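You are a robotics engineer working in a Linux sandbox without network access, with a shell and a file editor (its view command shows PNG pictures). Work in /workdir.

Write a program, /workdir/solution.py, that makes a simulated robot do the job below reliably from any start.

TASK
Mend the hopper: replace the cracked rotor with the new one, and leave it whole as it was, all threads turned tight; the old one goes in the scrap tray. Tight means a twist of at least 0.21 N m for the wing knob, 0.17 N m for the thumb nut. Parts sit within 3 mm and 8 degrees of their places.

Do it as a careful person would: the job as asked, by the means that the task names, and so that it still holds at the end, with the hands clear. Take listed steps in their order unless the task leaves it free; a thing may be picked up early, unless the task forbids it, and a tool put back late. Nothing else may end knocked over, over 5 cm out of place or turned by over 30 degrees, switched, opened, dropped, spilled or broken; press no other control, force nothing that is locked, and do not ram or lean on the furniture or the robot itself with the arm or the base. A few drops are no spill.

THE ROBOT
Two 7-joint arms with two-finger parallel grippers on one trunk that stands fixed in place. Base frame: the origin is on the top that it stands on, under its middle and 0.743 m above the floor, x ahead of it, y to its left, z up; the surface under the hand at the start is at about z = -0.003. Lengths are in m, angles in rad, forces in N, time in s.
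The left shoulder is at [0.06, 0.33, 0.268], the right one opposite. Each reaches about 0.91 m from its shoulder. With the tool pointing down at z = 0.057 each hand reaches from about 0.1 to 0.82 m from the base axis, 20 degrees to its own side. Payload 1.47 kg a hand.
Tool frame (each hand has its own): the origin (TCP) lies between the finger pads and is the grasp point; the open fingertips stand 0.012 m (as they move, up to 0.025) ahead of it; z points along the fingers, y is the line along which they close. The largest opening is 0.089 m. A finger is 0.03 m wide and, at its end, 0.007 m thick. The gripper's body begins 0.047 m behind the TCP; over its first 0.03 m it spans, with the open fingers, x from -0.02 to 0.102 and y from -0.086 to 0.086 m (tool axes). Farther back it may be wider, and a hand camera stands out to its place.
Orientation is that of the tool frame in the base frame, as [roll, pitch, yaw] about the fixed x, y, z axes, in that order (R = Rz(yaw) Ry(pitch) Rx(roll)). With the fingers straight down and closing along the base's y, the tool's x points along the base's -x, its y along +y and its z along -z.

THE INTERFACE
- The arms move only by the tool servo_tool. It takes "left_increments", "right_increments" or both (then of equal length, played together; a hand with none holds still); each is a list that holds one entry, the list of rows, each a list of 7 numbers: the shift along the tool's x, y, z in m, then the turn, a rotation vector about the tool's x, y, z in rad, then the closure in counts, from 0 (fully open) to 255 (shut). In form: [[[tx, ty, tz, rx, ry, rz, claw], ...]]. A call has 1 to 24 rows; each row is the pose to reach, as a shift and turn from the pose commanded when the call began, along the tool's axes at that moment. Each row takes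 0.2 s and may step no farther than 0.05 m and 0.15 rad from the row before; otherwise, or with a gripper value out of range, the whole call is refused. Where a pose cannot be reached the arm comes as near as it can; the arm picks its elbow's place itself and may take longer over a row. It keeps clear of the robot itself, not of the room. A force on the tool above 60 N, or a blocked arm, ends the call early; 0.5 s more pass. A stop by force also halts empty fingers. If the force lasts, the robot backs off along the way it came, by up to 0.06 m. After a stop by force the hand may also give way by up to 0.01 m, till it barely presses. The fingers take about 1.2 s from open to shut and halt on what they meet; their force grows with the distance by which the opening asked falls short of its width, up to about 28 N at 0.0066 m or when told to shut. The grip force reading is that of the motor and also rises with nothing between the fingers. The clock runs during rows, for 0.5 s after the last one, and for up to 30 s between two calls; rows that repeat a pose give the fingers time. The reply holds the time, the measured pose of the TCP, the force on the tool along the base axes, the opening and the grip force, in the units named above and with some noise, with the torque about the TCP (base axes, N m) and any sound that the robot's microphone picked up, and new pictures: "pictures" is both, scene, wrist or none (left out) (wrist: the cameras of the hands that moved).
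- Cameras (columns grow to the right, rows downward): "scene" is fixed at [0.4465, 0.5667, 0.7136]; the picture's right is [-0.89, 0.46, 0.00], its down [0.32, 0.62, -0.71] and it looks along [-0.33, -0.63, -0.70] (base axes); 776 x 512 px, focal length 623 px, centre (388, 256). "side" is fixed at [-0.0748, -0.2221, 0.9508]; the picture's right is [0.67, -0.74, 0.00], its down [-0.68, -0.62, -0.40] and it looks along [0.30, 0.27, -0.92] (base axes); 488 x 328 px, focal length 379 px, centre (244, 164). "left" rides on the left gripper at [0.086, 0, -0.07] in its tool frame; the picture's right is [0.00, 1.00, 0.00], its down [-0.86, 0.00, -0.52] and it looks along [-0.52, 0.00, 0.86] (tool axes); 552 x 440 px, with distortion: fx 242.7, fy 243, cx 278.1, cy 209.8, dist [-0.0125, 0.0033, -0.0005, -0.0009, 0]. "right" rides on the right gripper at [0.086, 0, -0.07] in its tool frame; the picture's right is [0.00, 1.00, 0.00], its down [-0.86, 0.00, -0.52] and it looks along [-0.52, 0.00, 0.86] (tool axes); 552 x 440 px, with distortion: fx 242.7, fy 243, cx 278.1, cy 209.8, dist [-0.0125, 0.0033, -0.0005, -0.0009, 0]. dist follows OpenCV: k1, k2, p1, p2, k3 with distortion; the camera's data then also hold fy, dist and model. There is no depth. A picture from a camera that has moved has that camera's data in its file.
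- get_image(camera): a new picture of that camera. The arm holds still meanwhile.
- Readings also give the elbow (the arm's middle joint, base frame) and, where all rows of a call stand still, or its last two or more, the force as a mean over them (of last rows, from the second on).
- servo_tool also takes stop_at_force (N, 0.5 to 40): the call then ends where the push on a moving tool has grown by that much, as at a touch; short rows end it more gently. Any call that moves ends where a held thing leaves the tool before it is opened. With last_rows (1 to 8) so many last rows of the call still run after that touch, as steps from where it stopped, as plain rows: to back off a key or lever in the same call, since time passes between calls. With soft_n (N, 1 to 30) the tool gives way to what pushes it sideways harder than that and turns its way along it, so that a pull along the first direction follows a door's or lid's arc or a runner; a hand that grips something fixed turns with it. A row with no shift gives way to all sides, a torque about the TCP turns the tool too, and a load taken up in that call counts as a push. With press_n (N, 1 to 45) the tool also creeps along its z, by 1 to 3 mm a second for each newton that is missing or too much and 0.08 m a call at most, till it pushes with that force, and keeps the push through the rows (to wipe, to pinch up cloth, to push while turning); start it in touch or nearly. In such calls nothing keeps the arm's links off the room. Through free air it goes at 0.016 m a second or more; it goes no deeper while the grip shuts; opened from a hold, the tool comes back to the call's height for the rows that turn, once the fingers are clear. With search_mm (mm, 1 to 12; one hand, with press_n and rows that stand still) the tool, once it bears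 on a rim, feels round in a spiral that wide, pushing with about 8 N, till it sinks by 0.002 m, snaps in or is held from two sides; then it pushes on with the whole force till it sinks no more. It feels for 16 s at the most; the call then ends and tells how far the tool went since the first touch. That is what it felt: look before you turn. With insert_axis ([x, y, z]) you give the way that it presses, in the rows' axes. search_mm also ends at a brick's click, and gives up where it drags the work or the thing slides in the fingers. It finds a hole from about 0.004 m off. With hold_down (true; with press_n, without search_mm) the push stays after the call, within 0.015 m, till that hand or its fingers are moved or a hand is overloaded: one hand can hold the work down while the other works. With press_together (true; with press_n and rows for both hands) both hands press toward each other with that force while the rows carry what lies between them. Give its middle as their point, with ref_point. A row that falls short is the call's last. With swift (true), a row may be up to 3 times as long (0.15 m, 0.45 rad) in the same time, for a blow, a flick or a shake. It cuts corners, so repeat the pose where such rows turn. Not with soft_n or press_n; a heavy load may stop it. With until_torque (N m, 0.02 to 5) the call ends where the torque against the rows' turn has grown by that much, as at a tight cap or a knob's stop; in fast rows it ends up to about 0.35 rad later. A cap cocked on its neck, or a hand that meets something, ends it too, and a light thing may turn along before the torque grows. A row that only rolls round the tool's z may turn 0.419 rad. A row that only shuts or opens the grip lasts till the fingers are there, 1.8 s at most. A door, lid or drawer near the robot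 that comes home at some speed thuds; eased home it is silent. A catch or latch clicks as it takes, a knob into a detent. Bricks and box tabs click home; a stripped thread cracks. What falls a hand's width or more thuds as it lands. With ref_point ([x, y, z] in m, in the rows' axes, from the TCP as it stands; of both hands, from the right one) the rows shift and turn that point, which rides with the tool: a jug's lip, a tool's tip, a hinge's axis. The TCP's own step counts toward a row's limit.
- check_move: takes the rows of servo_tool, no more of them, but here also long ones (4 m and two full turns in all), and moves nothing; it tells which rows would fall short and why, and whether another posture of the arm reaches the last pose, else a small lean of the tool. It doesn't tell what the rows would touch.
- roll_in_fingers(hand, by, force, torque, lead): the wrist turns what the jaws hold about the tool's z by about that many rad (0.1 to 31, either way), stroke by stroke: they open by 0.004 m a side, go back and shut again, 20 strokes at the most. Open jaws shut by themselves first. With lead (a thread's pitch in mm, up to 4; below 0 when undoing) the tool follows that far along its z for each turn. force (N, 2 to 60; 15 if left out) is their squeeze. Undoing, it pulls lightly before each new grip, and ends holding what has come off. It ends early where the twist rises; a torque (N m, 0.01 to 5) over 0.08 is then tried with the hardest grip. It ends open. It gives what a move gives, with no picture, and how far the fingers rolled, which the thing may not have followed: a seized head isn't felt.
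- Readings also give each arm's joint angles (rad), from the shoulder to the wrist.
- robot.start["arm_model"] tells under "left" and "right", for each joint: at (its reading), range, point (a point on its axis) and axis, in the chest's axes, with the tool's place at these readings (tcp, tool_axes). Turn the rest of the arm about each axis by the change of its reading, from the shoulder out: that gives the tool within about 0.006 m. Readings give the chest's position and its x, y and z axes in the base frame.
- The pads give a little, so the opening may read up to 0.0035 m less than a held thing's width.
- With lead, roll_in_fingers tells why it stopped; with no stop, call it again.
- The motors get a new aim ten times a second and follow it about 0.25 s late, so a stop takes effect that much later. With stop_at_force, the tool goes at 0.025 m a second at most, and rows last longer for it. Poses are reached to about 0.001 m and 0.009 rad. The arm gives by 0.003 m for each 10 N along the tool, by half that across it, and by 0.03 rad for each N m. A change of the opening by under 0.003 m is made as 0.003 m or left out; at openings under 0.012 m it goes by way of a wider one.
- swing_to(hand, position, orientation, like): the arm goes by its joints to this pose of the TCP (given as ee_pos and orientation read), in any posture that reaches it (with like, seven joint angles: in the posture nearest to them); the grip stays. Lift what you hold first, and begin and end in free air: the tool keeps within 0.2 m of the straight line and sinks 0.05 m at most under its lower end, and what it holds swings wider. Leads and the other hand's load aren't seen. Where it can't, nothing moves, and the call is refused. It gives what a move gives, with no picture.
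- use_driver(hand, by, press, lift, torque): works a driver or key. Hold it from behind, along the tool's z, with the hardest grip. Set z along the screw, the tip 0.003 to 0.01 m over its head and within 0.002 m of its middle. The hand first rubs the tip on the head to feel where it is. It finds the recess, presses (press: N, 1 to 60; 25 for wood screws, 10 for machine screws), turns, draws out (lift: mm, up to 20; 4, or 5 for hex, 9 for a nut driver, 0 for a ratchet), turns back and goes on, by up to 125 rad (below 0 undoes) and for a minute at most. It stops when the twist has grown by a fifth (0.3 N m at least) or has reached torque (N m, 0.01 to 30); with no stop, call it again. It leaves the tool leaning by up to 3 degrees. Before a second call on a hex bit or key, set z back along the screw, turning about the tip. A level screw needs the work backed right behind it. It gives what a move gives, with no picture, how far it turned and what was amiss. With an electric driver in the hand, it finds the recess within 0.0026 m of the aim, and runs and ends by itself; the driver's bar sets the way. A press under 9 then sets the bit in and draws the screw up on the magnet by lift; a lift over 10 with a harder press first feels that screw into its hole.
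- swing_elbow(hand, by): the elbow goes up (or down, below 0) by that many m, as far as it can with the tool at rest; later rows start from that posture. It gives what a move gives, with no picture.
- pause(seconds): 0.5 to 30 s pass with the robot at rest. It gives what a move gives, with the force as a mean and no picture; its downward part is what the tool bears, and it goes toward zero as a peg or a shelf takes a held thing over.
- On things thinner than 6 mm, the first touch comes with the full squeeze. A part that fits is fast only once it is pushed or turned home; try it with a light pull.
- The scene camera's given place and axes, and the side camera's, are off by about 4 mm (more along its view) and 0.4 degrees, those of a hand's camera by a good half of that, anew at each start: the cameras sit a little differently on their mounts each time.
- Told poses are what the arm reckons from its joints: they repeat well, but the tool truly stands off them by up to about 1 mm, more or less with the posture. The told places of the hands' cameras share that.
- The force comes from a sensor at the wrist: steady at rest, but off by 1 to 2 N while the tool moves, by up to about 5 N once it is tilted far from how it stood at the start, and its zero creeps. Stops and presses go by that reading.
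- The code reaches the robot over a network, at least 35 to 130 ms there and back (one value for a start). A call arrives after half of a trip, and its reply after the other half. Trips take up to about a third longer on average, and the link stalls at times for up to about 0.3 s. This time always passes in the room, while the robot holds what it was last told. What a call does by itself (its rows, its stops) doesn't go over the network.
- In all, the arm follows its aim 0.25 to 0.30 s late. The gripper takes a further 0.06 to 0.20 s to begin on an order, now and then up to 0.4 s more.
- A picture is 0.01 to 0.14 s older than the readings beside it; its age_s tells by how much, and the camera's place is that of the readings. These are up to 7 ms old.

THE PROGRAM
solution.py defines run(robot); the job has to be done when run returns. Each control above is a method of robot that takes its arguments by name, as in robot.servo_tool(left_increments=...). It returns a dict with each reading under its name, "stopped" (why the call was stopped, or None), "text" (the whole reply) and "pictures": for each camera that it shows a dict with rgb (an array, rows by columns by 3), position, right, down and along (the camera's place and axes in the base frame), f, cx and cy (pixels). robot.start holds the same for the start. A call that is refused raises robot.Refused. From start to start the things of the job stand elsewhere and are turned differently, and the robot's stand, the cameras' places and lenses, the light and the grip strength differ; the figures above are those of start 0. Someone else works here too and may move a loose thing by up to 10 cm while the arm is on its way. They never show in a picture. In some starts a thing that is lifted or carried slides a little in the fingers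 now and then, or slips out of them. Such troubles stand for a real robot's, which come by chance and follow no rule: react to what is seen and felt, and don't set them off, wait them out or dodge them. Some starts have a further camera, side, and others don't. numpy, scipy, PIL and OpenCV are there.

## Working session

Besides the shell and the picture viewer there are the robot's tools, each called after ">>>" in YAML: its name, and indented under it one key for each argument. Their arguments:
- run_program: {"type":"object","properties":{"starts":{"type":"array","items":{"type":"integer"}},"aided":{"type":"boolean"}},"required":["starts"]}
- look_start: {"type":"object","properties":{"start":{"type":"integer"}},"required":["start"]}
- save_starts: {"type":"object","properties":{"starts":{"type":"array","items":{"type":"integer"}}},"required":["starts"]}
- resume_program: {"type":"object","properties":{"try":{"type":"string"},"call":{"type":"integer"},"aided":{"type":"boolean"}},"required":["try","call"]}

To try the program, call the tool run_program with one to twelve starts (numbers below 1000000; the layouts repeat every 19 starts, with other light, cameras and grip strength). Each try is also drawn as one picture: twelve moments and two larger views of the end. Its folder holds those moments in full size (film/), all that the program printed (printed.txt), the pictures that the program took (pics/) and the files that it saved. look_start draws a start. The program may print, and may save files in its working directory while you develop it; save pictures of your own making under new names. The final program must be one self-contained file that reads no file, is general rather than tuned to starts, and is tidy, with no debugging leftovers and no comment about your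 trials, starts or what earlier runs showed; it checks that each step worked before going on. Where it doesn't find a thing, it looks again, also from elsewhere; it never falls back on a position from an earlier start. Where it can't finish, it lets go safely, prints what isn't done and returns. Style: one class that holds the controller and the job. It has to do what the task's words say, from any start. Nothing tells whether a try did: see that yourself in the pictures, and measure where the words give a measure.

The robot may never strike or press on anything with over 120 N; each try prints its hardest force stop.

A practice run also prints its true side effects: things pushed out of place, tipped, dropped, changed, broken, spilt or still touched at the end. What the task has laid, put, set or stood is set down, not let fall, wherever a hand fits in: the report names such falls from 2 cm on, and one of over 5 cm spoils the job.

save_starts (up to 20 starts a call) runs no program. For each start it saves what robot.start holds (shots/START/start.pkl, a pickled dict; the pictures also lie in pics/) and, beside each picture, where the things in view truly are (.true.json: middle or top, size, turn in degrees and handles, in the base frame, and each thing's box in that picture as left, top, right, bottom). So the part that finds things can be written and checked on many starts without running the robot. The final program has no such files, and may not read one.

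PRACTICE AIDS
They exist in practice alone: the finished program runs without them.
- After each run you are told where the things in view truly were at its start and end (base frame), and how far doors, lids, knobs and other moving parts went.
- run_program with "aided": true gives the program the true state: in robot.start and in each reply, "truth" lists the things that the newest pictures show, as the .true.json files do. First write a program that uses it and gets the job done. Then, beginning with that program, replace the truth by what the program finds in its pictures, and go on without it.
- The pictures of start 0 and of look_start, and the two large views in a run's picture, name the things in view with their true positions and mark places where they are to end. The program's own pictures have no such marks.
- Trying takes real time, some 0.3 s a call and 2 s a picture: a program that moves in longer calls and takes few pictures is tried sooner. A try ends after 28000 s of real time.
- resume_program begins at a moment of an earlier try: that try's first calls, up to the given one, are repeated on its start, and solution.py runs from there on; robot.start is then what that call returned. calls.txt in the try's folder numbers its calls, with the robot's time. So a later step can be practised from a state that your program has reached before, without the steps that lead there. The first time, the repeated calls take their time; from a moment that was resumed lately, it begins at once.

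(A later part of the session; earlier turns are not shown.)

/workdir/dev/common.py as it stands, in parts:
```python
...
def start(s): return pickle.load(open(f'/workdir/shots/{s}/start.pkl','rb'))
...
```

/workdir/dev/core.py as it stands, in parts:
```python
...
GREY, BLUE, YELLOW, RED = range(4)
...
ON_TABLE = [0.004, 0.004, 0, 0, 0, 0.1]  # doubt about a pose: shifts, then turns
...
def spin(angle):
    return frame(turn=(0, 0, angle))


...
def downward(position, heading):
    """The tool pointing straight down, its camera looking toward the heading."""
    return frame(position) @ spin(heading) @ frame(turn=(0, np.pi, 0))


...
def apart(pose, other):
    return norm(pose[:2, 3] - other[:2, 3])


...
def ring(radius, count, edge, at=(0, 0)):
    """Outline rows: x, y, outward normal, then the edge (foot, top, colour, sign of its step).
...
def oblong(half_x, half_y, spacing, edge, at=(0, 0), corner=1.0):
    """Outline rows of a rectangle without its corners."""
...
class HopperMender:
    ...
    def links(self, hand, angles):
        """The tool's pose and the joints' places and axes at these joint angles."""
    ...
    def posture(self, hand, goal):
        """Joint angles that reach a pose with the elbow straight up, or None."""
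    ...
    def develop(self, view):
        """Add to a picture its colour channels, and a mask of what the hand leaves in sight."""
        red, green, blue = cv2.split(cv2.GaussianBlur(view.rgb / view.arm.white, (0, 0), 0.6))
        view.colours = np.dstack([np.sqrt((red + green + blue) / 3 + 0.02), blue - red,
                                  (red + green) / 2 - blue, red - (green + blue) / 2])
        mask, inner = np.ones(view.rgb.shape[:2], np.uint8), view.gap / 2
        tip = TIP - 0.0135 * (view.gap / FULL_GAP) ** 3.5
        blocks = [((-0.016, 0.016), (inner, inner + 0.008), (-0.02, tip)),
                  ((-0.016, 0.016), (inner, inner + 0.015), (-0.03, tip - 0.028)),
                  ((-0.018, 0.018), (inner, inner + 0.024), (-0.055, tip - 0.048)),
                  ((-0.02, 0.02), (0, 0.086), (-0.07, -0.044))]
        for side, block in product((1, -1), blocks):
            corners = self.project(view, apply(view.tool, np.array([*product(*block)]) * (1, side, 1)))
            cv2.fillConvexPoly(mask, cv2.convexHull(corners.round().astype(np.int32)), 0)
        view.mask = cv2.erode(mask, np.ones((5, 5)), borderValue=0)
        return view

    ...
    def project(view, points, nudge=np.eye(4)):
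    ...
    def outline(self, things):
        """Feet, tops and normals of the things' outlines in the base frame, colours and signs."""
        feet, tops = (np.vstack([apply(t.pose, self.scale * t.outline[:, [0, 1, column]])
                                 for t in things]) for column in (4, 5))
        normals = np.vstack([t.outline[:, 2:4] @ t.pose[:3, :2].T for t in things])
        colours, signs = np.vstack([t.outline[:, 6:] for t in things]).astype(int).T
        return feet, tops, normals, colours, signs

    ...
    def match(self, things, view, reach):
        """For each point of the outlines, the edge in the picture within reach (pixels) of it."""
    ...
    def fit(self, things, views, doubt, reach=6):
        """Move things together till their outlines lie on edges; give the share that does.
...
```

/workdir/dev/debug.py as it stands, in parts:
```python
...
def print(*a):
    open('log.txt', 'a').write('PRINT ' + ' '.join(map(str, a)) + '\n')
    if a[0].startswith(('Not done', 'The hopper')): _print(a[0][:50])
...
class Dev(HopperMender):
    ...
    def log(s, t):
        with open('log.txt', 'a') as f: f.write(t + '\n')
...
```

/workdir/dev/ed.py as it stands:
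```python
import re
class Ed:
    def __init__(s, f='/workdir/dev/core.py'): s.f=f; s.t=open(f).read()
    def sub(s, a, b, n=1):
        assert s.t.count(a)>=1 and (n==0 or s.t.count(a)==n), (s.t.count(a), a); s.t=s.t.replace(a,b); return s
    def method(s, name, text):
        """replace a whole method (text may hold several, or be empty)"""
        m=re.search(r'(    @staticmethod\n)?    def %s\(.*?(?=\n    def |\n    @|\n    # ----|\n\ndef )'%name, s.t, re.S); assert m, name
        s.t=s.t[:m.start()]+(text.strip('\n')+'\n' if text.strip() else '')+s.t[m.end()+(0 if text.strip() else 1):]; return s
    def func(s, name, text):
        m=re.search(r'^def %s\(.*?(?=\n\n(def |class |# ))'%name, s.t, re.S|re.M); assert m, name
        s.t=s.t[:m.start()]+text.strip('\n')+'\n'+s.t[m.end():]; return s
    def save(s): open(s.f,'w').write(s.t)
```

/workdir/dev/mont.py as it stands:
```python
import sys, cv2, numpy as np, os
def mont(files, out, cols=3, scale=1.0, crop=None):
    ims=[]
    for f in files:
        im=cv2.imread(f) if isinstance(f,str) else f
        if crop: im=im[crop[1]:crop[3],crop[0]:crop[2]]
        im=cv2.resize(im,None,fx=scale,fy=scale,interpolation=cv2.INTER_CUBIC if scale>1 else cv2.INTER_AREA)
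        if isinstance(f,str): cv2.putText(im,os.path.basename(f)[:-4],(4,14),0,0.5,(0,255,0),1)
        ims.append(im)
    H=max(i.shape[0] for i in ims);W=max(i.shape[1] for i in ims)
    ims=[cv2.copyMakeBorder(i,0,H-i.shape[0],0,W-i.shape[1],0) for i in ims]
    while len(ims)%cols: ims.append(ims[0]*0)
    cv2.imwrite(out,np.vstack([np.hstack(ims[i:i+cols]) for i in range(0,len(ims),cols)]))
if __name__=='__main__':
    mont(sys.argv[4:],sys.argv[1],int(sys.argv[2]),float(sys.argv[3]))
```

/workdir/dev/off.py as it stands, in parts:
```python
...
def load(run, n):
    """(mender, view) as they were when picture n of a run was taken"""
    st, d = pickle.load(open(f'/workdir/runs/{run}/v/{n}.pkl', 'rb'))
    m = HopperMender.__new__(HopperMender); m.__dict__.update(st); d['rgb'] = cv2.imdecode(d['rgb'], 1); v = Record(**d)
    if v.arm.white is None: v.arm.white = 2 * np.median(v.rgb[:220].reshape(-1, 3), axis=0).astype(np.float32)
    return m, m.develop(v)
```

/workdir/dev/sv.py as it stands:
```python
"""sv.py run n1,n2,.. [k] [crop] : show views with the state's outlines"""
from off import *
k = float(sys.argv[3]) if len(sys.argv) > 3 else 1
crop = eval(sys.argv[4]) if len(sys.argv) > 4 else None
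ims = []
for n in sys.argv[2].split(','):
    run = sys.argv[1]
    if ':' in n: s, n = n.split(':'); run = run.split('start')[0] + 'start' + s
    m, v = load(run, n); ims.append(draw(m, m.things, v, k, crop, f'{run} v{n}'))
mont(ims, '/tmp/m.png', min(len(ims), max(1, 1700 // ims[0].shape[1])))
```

```bash
cd /workdir; rm -f runs/024_start4/calls.txt; head -400 runs/024_start4/log.txt > /tmp/l && mv /tmp/l runs/024_start4/log.txt; grep -B16 -m1 'slipped' runs/024_start9/log.txt | cut -c1-140; grep -B7 -A8 -m1 'rotor is not between' runs/024_start9/log.txt | cut -c1-140; grep -B5 -m1 'knob is not between' runs/024_start0/log.txt | cut -c1-140; ls -l --time-style=full-iso runs/024_start0/v/1.pkl runs/024_start0/log.txt
```

```text
 v46 locate thumb nut err [-0.3,0.2,0.2] 0.0d tilt 0/0 moved 0.2 q[0.95]
  #499 1076s reach_for r [367.4,202.0,61.7] y-135 F[-0.6,-0.2,-0.5] Tz0.01 g42.8/0.1  
  #500 1078s reach_for r [367.5,202.5,27.8] y-135 F[-0.1,0.2,-0.1] Tz-0.01 g42.8/0.0  
 v47 locate thumb nut err [-1.0,-0.3,0.2] 0.0d tilt 0/0 moved 0.9 q[0.77]
  #503 1080s settle r [367.2,202.3,26.5] y-135 F[-0.1,-0.3,-0.1] Tz-0.01 g42.8/0.1  
  #504 1081s settle r [367.3,202.3,27.3] y-135 F[-0.1,0.2,0.1] Tz0.0 g42.8/0.0  
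  #505 1082s settle r [366.9,201.1,27.3] y-135 F[-0.1,0.1,0.0] Tz-0.01 g42.8/0.1  
  #506 1082s settle r [367.2,202.5,26.5] y-135 F[-0.1,0.1,-0.3] Tz0.0 g42.8/0.0  
  #507 1083s settle r [366.9,201.1,27.3] y-135 F[-0.2,-0.2,-0.5] Tz0.0 g42.8/0.0  
  #508 1084s settle r [367.3,202.5,26.3] y-135 F[-0.3,-0.3,0.1] Tz-0.01 g42.8/0.0  
  #settle 0.7 [0.85, 0.62, 0.66, 0.62, 0.81, 0.62]
  #509 1086s set_gap r [367.3,202.6,26.4] y-135 F[-0.4,-0.4,0.1] Tz-0.01 g24.4/27.9  
  #510 1087s take r [367.4,202.0,46.8] y-135 F[-0.2,-0.2,-0.8] Tz-0.01 g24.4/28.4  
  #511 1088s take r [367.0,201.7,77.2] y-135 F[-0.2,-0.2,-1.2] Tz-0.01 g24.4/28.3  
  #512 1090s swing r [366.7,200.6,197.4] y-135 F[0.0,-0.3,-0.8] Tz-0.02 g24.4/28.3  
  #513 1091s swing r [267.3,221.0,199.6] y-119 F[-5.6,1.6,0.2] Tz-0.01 g0.0/22.5 stopped: the held thing left the tool !! ['heard: thud']
!! TROUBLE the thumb nut slipped out of the fingers
  #321 765s swing l [242.8,-182.9,147.6] y147 F[-0.5,-0.4,-0.5] Tz0.0 g44.4/0.1  
  #322 768s swing l [297.7,367.9,147.5] y-165 F[-0.2,-0.3,-0.1] Tz0.0 g44.4/0.0  
  #323 769s swing l [297.3,366.9,103.2] y-165 F[-0.5,-0.3,-0.1] Tz0.0 g44.4/0.1  
 v32 locate new rotor err [-0.3,-0.4,-0.1] -0.3d tilt 0/0 moved 0.1 q[0.97]
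  #327 772s reach_for l [297.8,367.3,67.5] y-166 F[-0.2,-0.1,0.1] Tz0.0 g44.4/0.1  
  #328 774s reach_for l [298.0,367.8,32.7] y-166 F[-0.7,0.2,0.0] Tz0.0 g44.4/0.1  
 v33 locate new rotor err [0.1,-0.6,-0.1] -0.2d tilt 0/0 moved 95.3 q[0.06, 0.8, 0.19, 0.19, 0.16, 0.12]
!! TROUBLE the new rotor is not between the fingers
PRINT Trying to fit the new rotor: the new rotor is not between the fingers
  #331 776s set_gap l [298.1,367.8,32.9] y-166 F[-0.6,-0.1,0.0] Tz0.0 g44.4/0.0  
  #332 778s withdraw l [297.7,368.5,188.0] y-166 F[-0.5,0.1,0.4] Tz0.0 g44.4/0.1  
  #333 779s set_gap l [297.8,368.5,187.7] y-166 F[-0.5,0.0,0.1] Tz-0.01 g44.4/0.1  
  #334 780s withdraw l [297.8,368.5,187.7] y-166 F[-0.4,0.1,-0.1] Tz0.0 g44.4/0.1  
 plan new rotor left score 30 head 169 lean 0
  #335 781s set_gap l [297.8,368.5,187.7] y-166 F[-0.4,-0.1,-0.2] Tz0.0 g44.4/0.1  
  #336 782s swing l [373.7,308.9,148.0] y169 F[-0.7,-0.1,-0.3] Tz0.0 g44.4/0.0  
  #325 755s swing l [489.9,325.4,95.9] y-67 F[-0.2,-0.9,0.1] Tz0.0 g38.8/0.2  
 v33 locate wing knob err [0.3,0.0,-0.1] -0.1d tilt 0/0 moved 0.0 q[1.0]
  #329 758s reach_for l [489.9,325.4,61.5] y-67 F[-0.2,-0.9,0.2] Tz0.0 g38.8/0.0  
  #330 760s reach_for l [490.4,324.4,25.2] y-67 F[0.0,-1.0,0.1] Tz0.0 g38.8/0.0  
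 v34 locate wing knob err [0.3,-0.4,-0.1] 0.7d tilt 0/0 moved 51.1 q[0.0, 0.97, 0.17, 0.24, 0.09, 0.05]
!! TROUBLE the wing knob is not between the fingers
-rw-r--r-- 1 agent agent  48362 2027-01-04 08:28:41.290223609 +0000 runs/024_start0/log.txt
-rw-r--r-- 1 agent agent 335602 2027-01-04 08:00:35.602708653 +0000 runs/024_start0/v/1.pkl
```

View /workdir/runs/024_start9/film.png

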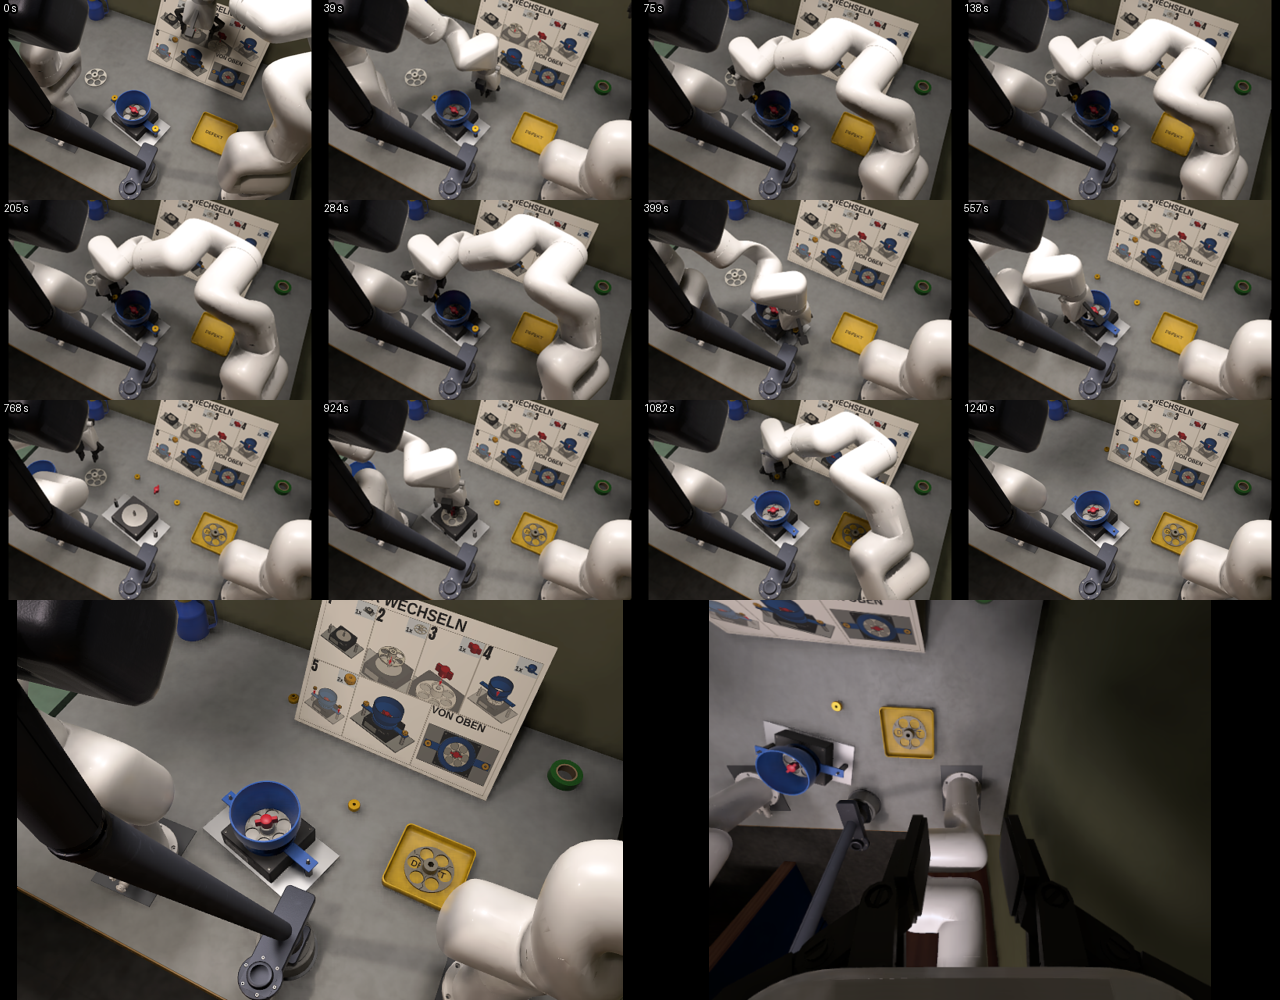

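```bash
cd /workdir; python - <<'E'
import re,glob,numpy as np
D={}
for f in glob.glob('runs/024*/log.txt'):
    for l in open(f):
        if l.startswith('  #settle'):
            g,e=l[10:].split(' ',1); D.setdefault(g,[]).append(eval(e))
for g,v in D.items():
    print(g,len(v),'first',np.mean([e[0] for e in v]).round(2),[np.mean([e[min(k,len(e)-1)] for e in v]).round(2) for k in range(1,6)], 'max', max(e[-1] for e in v))
E
awk '/== fit the wing knob/{f=1} f' runs/024_start1/log.txt | grep -v 'settle\|swing\|reach_for' | head -32 | cut -c1-125; cd dev; python - <<'E'
from off import *
m,v=load('024_start9',46); print([t for t in v.truth if 'nut' in t['name']][0])
m.reply=start(9)
for x,z in ((.34,.55),(.26,.55),(.2,.5)):
    a=m.posture('right',downward((x,-.33,z),np.pi)); print(a.round(2), m.links('right',a)[1][[3,5,6]].round(2).tolist())
E
```

```text
1.0 26 first 0.52 [np.float64(0.49), np.float64(0.43), np.float64(0.34), np.float64(0.37), np.float64(0.37)] max 0.87
0.4 23 first 0.83 [np.float64(0.65), np.float64(0.51), np.float64(0.48), np.float64(0.48), np.float64(0.48)] max 1.09
0.7 24 first 0.55 [np.float64(0.49), np.float64(0.37), np.float64(0.33), np.float64(0.33), np.float64(0.33)] max 1.09
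== fit the wing knob (call 328)
 plan wing knob left score 30 head -90 lean 0
  #329 742s set_gap l [276.2,80.1,161.8] y-178 F[0.2,-0.2,0.0] Tz0.0 g40.8/0.1  
 v33 locate wing knob err [0.8,0.5,-0.1] -0.3d tilt 0/0 moved 0.3 q[1.0]
 v34 locate wing knob err [0.9,0.3,-0.1] -0.2d tilt 0/0 moved 0.3 q[0.88]
  #343 756s set_gap l [440.2,124.3,20.2] y-90 F[0.3,-0.2,0.0] Tz-0.01 g22.7/27.4  
  #344 758s take l [439.9,124.5,40.7] y-90 F[0.0,-0.3,-0.3] Tz-0.01 g22.7/28.4  
  #345 759s take l [439.8,124.4,70.0] y-90 F[0.2,-0.4,-0.2] Tz-0.01 g22.7/27.8  
 v35 held wing knob err [0.4,-0.1,1.3] 0.1d tilt 1/0 slid [0.7, 0.6, -1.2] q[0.75, 1.0]
 v35 locate hopper err [0.3,-0.5,-0.8] -0.2d tilt 0/0 moved 0.2 q[0.86]
  #351 764s sink l [273.7,78.9,130.2] y-134 F[0.3,-0.2,0.1] Tz0.0 g22.7/27.3  
  #352 765s sink l [274.6,78.5,113.8] y-134 F[0.2,0.0,0.1] Tz0.0 g22.7/28.1  
  #353 766s sink l [275.0,78.9,108.8] y-134 F[0.1,0.0,0.5] Tz0.01 g22.7/28.0 SR 4: force 
  #354 772s sink l [275.0,78.9,108.8] y-134 F[-4.0,0.4,4.5] Tz-0.01 g22.7/28.0  
 sink !! FAILED [0.6, 0.2, 1.8]
  #355 773s insert l [276.9,78.4,141.5] y-133 F[0.2,-0.4,-0.2] Tz-0.01 g22.7/27.9  
 v36 held wing knob err [0.7,-0.3,1.1] 0.4d tilt 0/1 slid [0.5, -0.2, 0.0] q[1.0]
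 v36 locate hopper err [-0.3,-0.5,-0.8] -0.2d tilt 0/0 moved 4.8 q[0.9]
  #360 777s sink l [270.7,82.4,130.8] y-150 F[0.3,-0.2,0.0] Tz0.0 g22.7/27.9  
  #361 778s sink l [271.9,83.2,112.7] y-150 F[0.3,-0.3,0.1] Tz0.0 g22.7/28.0  
  #363 780s sink l [271.2,81.9,111.3] y-150 F[-0.1,-0.1,0.4] Tz0.0 g22.7/28.5 SR 4: force 
  #364 786s sink l [271.5,83.5,108.8] y-150 F[-2.3,2.8,4.1] Tz-0.02 g22.7/28.3  
 sink !! FAILED [0.3, 0.9, 1.8]
  #365 787s insert l [271.8,82.7,141.1] y-150 F[0.1,-0.5,-0.2] Tz0.0 g22.7/27.6  
 v37 held wing knob err [1.2,0.1,0.7] 0.2d tilt 0/0 slid [0.7, -0.1, 0.0] q[1.0]
 v37 locate hopper err [0.1,-0.6,-0.8] -0.2d tilt 0/0 moved 3.9 q[0.94]
  #370 791s sink l [267.8,85.5,130.4] y-163 F[0.1,-0.3,-0.1] Tz0.0 g22.7/28.0  
  #371 792s sink l [268.3,85.6,113.1] y-163 F[0.2,-0.2,-0.1] Tz0.0 g22.7/27.5  
  #378 798s sink l [267.6,85.7,111.4] y-163 F[0.0,-0.3,0.3] Tz0.0 g22.7/27.7 SR 3: force 
  #379 803s sink l [268.8,86.1,109.0] y-163 F[-3.3,3.9,5.9] Tz0.01 g22.7/28.1  
 sink !! FAILED [1.0, 0.5, 2.0]
  #380 805s insert l [270.1,84.4,142.2] y-163 F[0.0,-0.2,-0.2] Tz-0.01 g22.7/27.7  
{'name': 'thumb nut', 'centre': [0.368, 0.202, 0.005], 'size': [0.025, 0.025, 0.015], 'yaw': 34.0, 'tilt': 0, 'foot_top_z': [-0.002, 0.013]}
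[-0.   -0.37  0.    1.42 -0.    2.09 -0.  ] [[0.0, -0.33, 0.56], [0.26, -0.33, 0.8], [0.34, -0.33, 0.7]]
[-0.   -0.58  0.    1.56 -0.    2.16 -0.  ] [[-0.06, -0.33, 0.54], [0.18, -0.33, 0.8], [0.26, -0.33, 0.7]]
[ 0.   -0.85  0.    1.87 -0.    2.13  0.  ] [[-0.13, -0.33, 0.5], [0.12, -0.33, 0.75], [0.2, -0.33, 0.65]]
```

```bash
cd /workdir; grep -B9 -A5 -m1 'first touch' runs/024_start9/log.txt | cut -c1-125; grep -h ' held ' runs/024_start[0129]/log.txt | cut -c1-110; awk '/== fit the thumb nut/{n++} n==2' runs/024_start0/log.txt | grep -v 'settle\|swing\|reach_for' | cut -c1-115 | awk 'NR>10&&NR<24 || NR>42&&NR<56'
```

```text
  #353 800s swing l [176.5,116.8,147.5] y74 F[-0.5,-0.1,-0.3] Tz-0.01 g28.4/27.7  
 v36 held new rotor err [-0.3,-0.4,0.2] 0.3d tilt 0/0 slid [0.2, 0.5, -0.0] q[0.81]
 v36 locate hopper err [0.2,-0.6,0.1] -0.2d tilt 0/0 moved 0.3 q[0.95]
  #357 803s sink l [177.1,117.6,127.5] y73 F[-0.5,-0.3,-0.6] Tz0.0 g28.4/27.5  
  #358 804s sink l [177.8,116.8,110.2] y73 F[-0.3,-0.3,-0.2] Tz0.0 g28.4/28.3  
  #359 805s settle l [176.8,116.0,110.0] y73 F[-0.5,-0.1,-0.3] Tz0.0 g28.4/28.4  
  #360 806s settle l [177.6,116.8,110.0] y73 F[-0.6,-0.1,-0.2] Tz-0.01 g28.4/27.4  
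  #settle 0.7 [0.4, 0.89, 0.24]
  #361 807s sink l [177.5,116.5,107.1] y73 F[-0.5,0.1,-0.4] Tz-0.01 g28.4/28.4 SR 4: force 
  #362 827s sink l [176.4,119.0,86.7] y74 F[4.7,-6.0,1.9] Tz0.02 g28.4/27.8  !! ['the left tool went since the first touch: [
 sink [-1.0, 2.4, -0.3]
  #363 828s set_gap l [176.5,119.0,86.6] y74 F[-0.4,-0.4,0.1] Tz0.0 g44.4/0.1  
  #364 830s release l [173.9,121.8,163.5] y74 F[-0.7,-0.1,-0.2] Tz-0.01 g44.4/0.1  
 v37 locate new rotor err [0.7,-0.8,-0.0] -0.3d tilt 0/0 moved 1.9 q[0.89]
== fit the wing knob (call 366)
 v10 held thumb nut err [-2.4,-0.1,-2.1] 0.3d tilt 2/0 slid [-1.6, 0.0, 1.6] q[0.52, 0.52, 0.77]
 v14 held thumb nut err [1.9,-1.4,-1.5] -0.0d tilt 1/0 slid [-2.2, 0.1, 1.6] q[0.82, 0.89]
 v18 held bowl err [0.2,0.8,0.1] 0.8d tilt 0/0 slid [-0.5, 1.9, -0.3] q[0.95, 0.95]
 v22 held wing knob err [0.3,0.1,0.5] 22.0d tilt 0/0 slid [0.0, 0.0, 0.0] q[0.19, 0.41, 0.28, 0.13]
 v26 held cracked rotor err [-0.3,-0.1,-0.3] -1.1d tilt 0/0 slid [0.6, -0.0, 0.6] q[0.67, 0.57, 0.64]
 v31 held new rotor err [-0.2,-0.2,0.3] -0.2d tilt 0/0 slid [-0.2, 0.5, -0.3] q[0.67, 0.71, 0.72]
 v37 held wing knob err [-0.6,-0.2,0.0] 1.2d tilt 0/0 slid [0.4, 0.2, -0.0] q[0.9]
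 v41 held bowl err [-0.0,-0.4,0.7] 0.6d tilt 0/0 slid [0.4, 2.1, -0.0] q[0.84, 0.83]
 v45 held thumb nut err [-0.1,-0.1,0.8] 0.5d tilt 0/1 slid [-0.9, -0.2, -0.2] q[1.0, 1.0]
 v49 held thumb nut err [0.7,-0.6,-0.2] 0.0d tilt 0/0 slid [-0.5, 0.8, 0.0] q[0.97]
 v10 held thumb nut err [-0.4,1.5,-1.7] 0.2d tilt 1/0 slid [-1.2, 0.3, 0.5] q[0.69, 0.69, 0.66]
 v14 held thumb nut err [1.3,-0.6,-0.9] 0.0d tilt 1/0 slid [-1.5, 0.1, 0.4] q[0.69, 0.69, 0.66]
 v18 held bowl err [0.6,-0.2,0.3] 0.2d tilt 0/0 slid [-0.9, 1.3, 0.6] q[0.69, 0.69, 0.77]
 v22 held wing knob err [0.2,0.4,0.4] 0.7d tilt 1/0 slid [0.1, -0.1, -1.3] q[0.65, 0.33, 0.34, 0.04, 0.9]
 v26 held cracked rotor err [-0.1,-0.2,-0.6] -1.0d tilt 0/0 slid [0.6, 0.1, -0.1] q[0.71, 0.71]
 v31 held new rotor err [0.5,-0.1,-0.2] -0.5d tilt 0/0 slid [-0.3, -0.1, 0.7] q[0.77, 0.87]
 v35 held wing knob err [0.4,-0.1,1.3] 0.1d tilt 1/0 slid [0.7, 0.6, -1.2] q[0.75, 1.0]
 v36 held wing knob err [0.7,-0.3,1.1] 0.4d tilt 0/1 slid [0.5, -0.2, 0.0] q[1.0]
 v37 held wing knob err [1.2,0.1,0.7] 0.2d tilt 0/0 slid [0.7, -0.1, 0.0] q[1.0]
 v38 held wing knob err [1.0,1.3,1.0] 0.2d tilt 0/0 slid [0.6, -0.0, 0.0] q[1.0]
 v42 held wing knob err [-0.4,-0.2,0.2] 0.3d tilt 0/1 slid [-0.1, -0.0, -0.0] q[0.84]
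 v46 held bowl err [-0.3,-0.3,0.3] 0.1d tilt 0/0 slid [-0.0, 1.8, -1.0] q[0.57, 0.57, 0.82]
 v50 held thumb nut err [0.2,0.3,-1.2] -0.2d tilt 0/0 slid [-1.3, 1.2, 1.0] q[0.68, 0.68, 0.65]
 v54 held thumb nut err [0.1,-1.7,-0.7] -0.3d tilt 1/0 slid [0.2, -1.1, 0.6] q[0.65, 0.65, 0.66]
 v10 held thumb nut err [-2.9,-0.5,-1.2] 0.3d tilt 0/1 slid [-2.0, -0.3, 1.0] q[0.85, 0.97]
 v17 held thumb nut err [-2.2,-0.0,-0.8] 0.0d tilt 1/0 slid [-1.2, -0.0, 1.1] q[0.79, 0.64]
 v21 held bowl err [0.9,0.4,0.4] -0.3d tilt 1/0 slid [-0.3, -1.5, 0.7] q[0.79, 0.94]
 v25 held wing knob err [-0.6,0.4,1.4] 0.3d tilt 1/0 slid [-0.2, 0.3, -1.4] q[0.68, 0.39, 0.08, 0.87]
 v29 held cracked rotor err [-0.1,-0.5,0.3] 0.2d tilt 0/0 slid [0.1, -0.1, 0.2] q[0.67, 0.68, 0.7]
 v34 held new rotor err [0.0,-1.2,0.4] 0.3d tilt 1/0 slid [0.8, 0.6, -0.5] q[0.55, 0.55, 0.2, 0.72]
 v38 held wing knob err [0.3,-0.6,-0.3] 0.2d tilt 0/0 slid [0.3, -0.2, 0.0] q[0.84]
 v42 held bowl err [0.7,-0.8,0.7] -0.3d tilt 0/0 slid [0.8, -2.2, -0.6] q[0.81, 0.88]
 v46 held thumb nut err [-0.8,-0.3,-0.4] 0.4d tilt 0/0 slid [0.6, -0.2, -0.0] q[1.0]
 v50 held thumb nut err [-1.3,0.8,0.2] 0.3d tilt 1/0 slid [-0.8, -0.6, 0.1] q[0.67, 0.7, 0.74]
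 v13 held thumb nut err [-2.1,-1.7,-1.9] 0.2d tilt 2/0 slid [-1.9, -0.0, 1.2] q[0.5, 0.47, 0.67]
 v17 held thumb nut err [-0.3,2.1,-1.3] 0.1d tilt 0/0 slid [-2.4, 0.0, 0.5] q[0.76, 0.74]
 v21 held bowl err [-0.7,0.0,0.4] 9.7d tilt 1/1 slid [-0.5, 2.7, 6.6] q[0.1, 0.31, 0.6]
 v25 held wing knob err [0.7,-0.8,1.3] 0.2d tilt 2/0 slid [-0.2, 0.2, -1.8] q[0.63, 0.35, 0.39, 0.28, 0.9]
 v29 held cracked rotor err [-0.6,-0.3,0.2] 0.3d tilt 0/0 slid [-0.4, 0.4, 0.0] q[0.71, 0.73]
 v36 held new rotor err [-0.3,-0.4,0.2] 0.3d tilt 0/0 slid [0.2, 0.5, -0.0] q[0.81]
 v40 held wing knob err [-0.8,-0.6,-0.3] 0.0d tilt 0/0 slid [0.4, 0.3, 0.0] q[0.87]
 v44 held bowl err [0.4,0.2,-0.5] -0.3d tilt 0/0 slid [-0.3, 1.7, 1.7] q[0.53, 0.53, 0.92]
  #513 1091s swing r [267.3,221.0,199.6] y-119 F[-5.6,1.6,0.2] Tz-0.01 g0.0/22.5 stopped: the held thing left 
  #557 1280s sink l [199.6,107.5,108.5] y-92 F[0.6,-1.2,-0.7] Tz0.01 g23.1/27.5  
  #558 1281s sink l [198.8,107.0,90.8] y-92 F[0.2,-0.9,-0.6] Tz0.01 g23.1/27.5  
  #559 1283s sink l [199.1,106.2,84.8] y-92 F[1.0,-2.1,-2.7] Tz0.0 g23.1/28.0 SR 6: force 
 sink [-0.1, -1.0, 0.0]
  #560 1284s start_thread l [198.9,106.2,85.0] y-116 F[0.3,-0.9,0.1] Tz0.01 g22.8/27.6  
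  #561 1286s is_fast l [198.9,106.1,85.0] y-115 F[0.3,-1.2,-0.2] Tz-0.01 g22.8/28.5 SR 3: force 
  #562 1286s set_gap l [198.9,106.1,85.0] y-115 F[0.5,-1.0,0.1] Tz-0.01 g22.8/28.2  
  #563 1287s screw_home l [198.9,106.1,85.0] y-115 F[0.4,-1.2,0.0] Tz-0.01 g22.8/27.8  
  #564 1288s set_gap l [198.9,106.2,84.9] y-115 F[0.4,-1.0,-0.2] Tz0.01 g28.9/0.1  
  #571 1303s regrip l [199.4,106.9,84.9] y-69 F[0.2,-1.1,0.0] Tz0.0 g23.1/16.1  
  #572 1306s strokes l [199.3,106.8,84.8] y-116 F[0.7,-0.9,-0.3] Tz0.0 g23.1/27.1  
  #573 1315s regrip l [199.4,106.8,85.1] y-69 F[0.1,-1.1,0.0] Tz0.01 g23.1/16.2  
  #574 1318s strokes l [199.3,106.7,85.0] y-115 F[0.1,-0.8,0.0] Tz0.02 g23.1/27.0  
  #594 1440s strokes l [199.1,106.6,79.8] y-115 F[-0.1,-0.7,0.7] Tz0.0 g23.1/26.7  
  #595 1450s regrip l [199.2,106.2,79.6] y-69 F[0.2,-0.7,0.2] Tz0.01 g22.8/16.2  
  #596 1452s strokes l [199.0,106.5,79.6] y-116 F[0.2,-1.5,-0.1] Tz0.02 g22.8/26.7  
  #597 1462s regrip l [199.1,106.6,78.9] y-68 F[-0.1,-1.0,0.0] Tz0.01 g23.1/16.1  
  #598 1465s strokes l [198.9,106.6,78.7] y-115 F[1.0,-0.9,-0.1] Tz0.01 g22.8/27.3  
  #599 1475s regrip l [199.1,106.4,79.4] y-68 F[0.0,-0.9,-0.2] Tz0.01 g23.1/16.2  
  #600 1477s strokes l [198.9,106.4,79.3] y-116 F[0.3,-0.3,0.5] Tz-0.01 g23.1/27.4  
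  #601 1486s regrip l [199.1,106.7,79.2] y-69 F[-0.2,-0.9,0.1] Tz0.07 g23.1/18.4  
  #602 1487s strokes l [199.1,106.6,79.1] y-75 F[-0.1,-1.3,-0.1] Tz-0.03 g22.8/27.1 SR 3: the torque grew by the am
  #603 1488s set_gap l [199.1,106.6,79.1] y-75 F[-0.1,-1.6,-0.4] Tz-0.02 g22.8/27.1  
  #604 1489s wrench l [199.1,106.6,79.1] y-78 F[-0.2,-0.9,0.4] Tz0.16 g22.8/26.8  
  #605 1490s wrench l [199.1,106.6,79.1] y-82 F[-0.1,-0.6,0.6] Tz0.21 g22.8/26.7  
  #606 1491s wrench l [199.1,106.7,79.1] y-85 F[-0.3,-0.7,0.4] Tz0.25 g22.8/26.8  
```

```bash
cd /workdir/dev; python sv.py 024_start0 10,45,1:10,1:50,1:54,2:17,2:50,9:13,1:35,0:22,0:37,9:25 4.2 228,222,328,312
```

```text
(no output)
```

View /tmp/m.png

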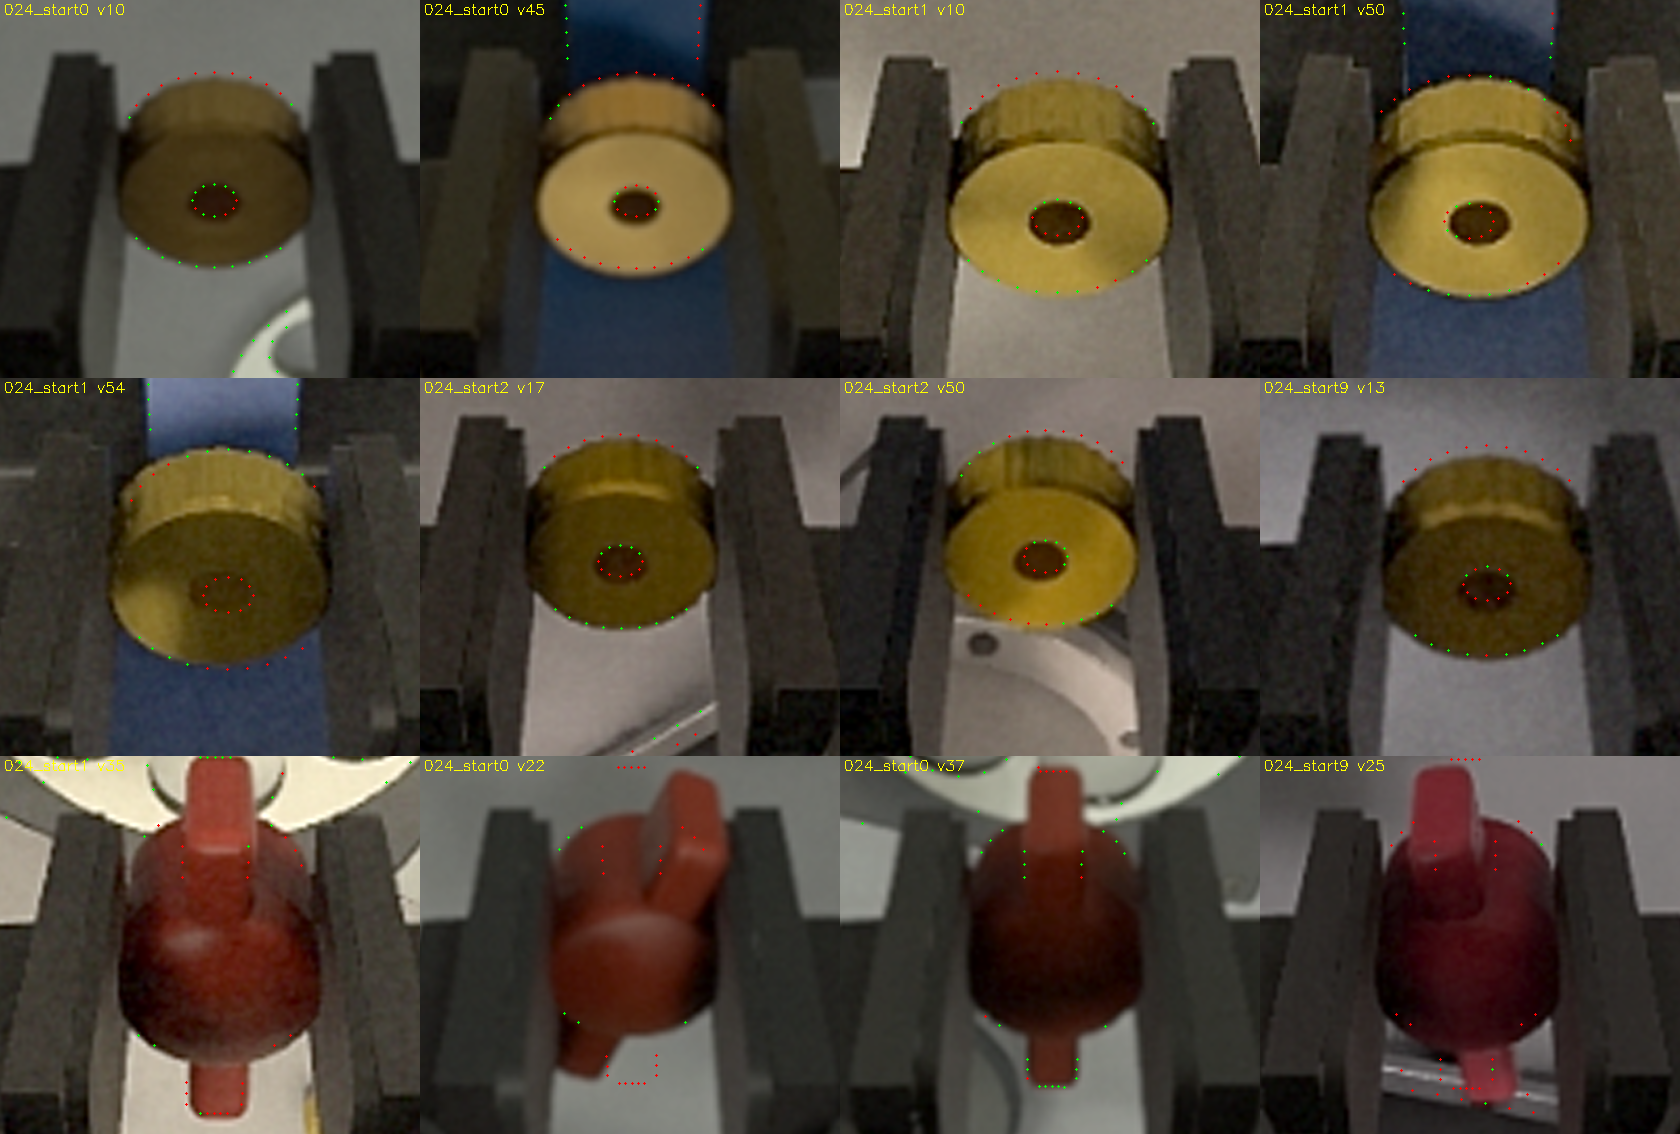

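```bash
cd /workdir/dev; python - <<'E'
from ed import Ed
e=Ed()
e.sub("np.ones(view.rgb.shape[:2], np.uint8), view.gap / 2\n","np.ones(view.rgb.shape[:2], np.uint8), view.gap / 2 + 0.002\n")
e.sub("(inner, inner + 0.008)","(inner, inner + 0.006)").sub("(inner, inner + 0.015)","(inner, inner + 0.013)").sub("(inner, inner + 0.024)","(inner, inner + 0.022)")
e.save()
E
cat > t3.py <<'E'
from off import *
import re
from scipy.optimize import minimize
def cases(name):
    out=[]
    for f in sorted(glob.glob('/workdir/runs/02[34]_*/log.txt')):
        for l in open(f):
            k=re.match(r' v(\d+) (held|locate) '+name,l)
            if k:
                m,v=load(f.split('/')[-2],k[1]); c=[t for t in m.things if t.name==name]
                p=min(c,key=lambda t:apart(t.pose,v.tool))
                if apart(p.pose,v.tool)>0.01 or (p.seated and name=='thumb nut'): continue
                best=(-1,)
                p0=p.pose
                for a in ((0,.2,-.2,.4,-.4) if name=='wing knob' else (0,)):
                    p.pose=p0@spin(a); q=m.fit([p],[v],ON_TABLE)
                    if q>best[0]: best=(q,p.pose)
                p.pose=best[1]
                if best[0]>0.3: out.append((m,v,p,k[2]))
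    return out
def nut(x): return np.vstack([ring(x[0], 32, (x[1], x[2], YELLOW, 1)), ring(-x[3], 12, (x[4], x[4], YELLOW, 1))])
def knob(x):
    body = ring(x[0], 28, (x[1], x[2], RED, 1)); w = oblong(x[3], x[4], 2, (x[5], x[6], RED, 1), corner=1.5)
    return np.vstack([body[abs(body[:, 1]) > 5], w[abs(w[:, 0]) > 13.5]])
for name,f,x0 in (('thumb nut',nut,[11.1,4.6,14.1,2.5,14.1]),('wing knob',knob,[9.9,0,16.7,19.3,3,3.9,16.1])):
    C=cases(name); x=np.array(x0,float)
    for it in range(8):
        H=np.eye(len(x))*3; g=3*(x-x0); qs=[]
        for m,v,p,kind in C:
            p.outline=f(x); qs.append(m.fit([p],[v],ON_TABLE,3)); M=m.match([p],v,2.5)
            def res(y,d=(0,0)):
                p.outline=f(y)
                if len(p.outline)!=len(M.miss): return None
                feet,tops,n,_,_=m.outline([p]); pts=np.where((n*(v.camera[:3,3]-tops)).sum(1,keepdims=True)>0,feet,tops)+[*d,0]
                return ((m.project(v,pts)-M.edges)*M.across).sum(1)
            r=res(x); J=np.array([(res(x+1e-4*e)-r)/1e-4 for e in np.eye(len(x))]).T; K=np.array([(res(x,d)-r)/1e-5 for d in ((1e-5,0),(0,1e-5))]).T
            w=np.sqrt(M.weights/(1+(r/0.8)**2))*(abs(J).max(1)<20); J=J*w[:,None];K=K*w[:,None];r=r*w; P=np.eye(len(r))-K@np.linalg.pinv(K)
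            H+=J.T@P@J; g+=J.T@P@r
        if it in (0,7): print(name,len(C),x.round(2),'q',np.percentile(qs,[0,10,50]).round(2),'held',np.percentile([q for q,c in zip(qs,C) if c[3]=='held'],[0,10,50]).round(2))
        x=x-np.linalg.solve(H,g)
E
python t3.py
```

```text
thumb nut 67 [11.1  4.6 14.1  2.5 14.1] q [0.4  0.59 0.84] held [0.4  0.49 0.7 ]
thumb nut 67 [11.01  5.15 14.15  2.84 14.42] q [0.72 0.83 0.95] held [0.72 0.88 0.95]
wing knob 147 [ 9.9  0.  16.7 19.3  3.   3.9 16.1] q [0.31 0.75 0.9 ] held [0.31 0.66 0.83]
wing knob 147 [ 9.85  0.05 17.01 19.21  3.    3.32 16.52] q [0.31 0.79 0.95] held [0.31 0.68 0.89]
```

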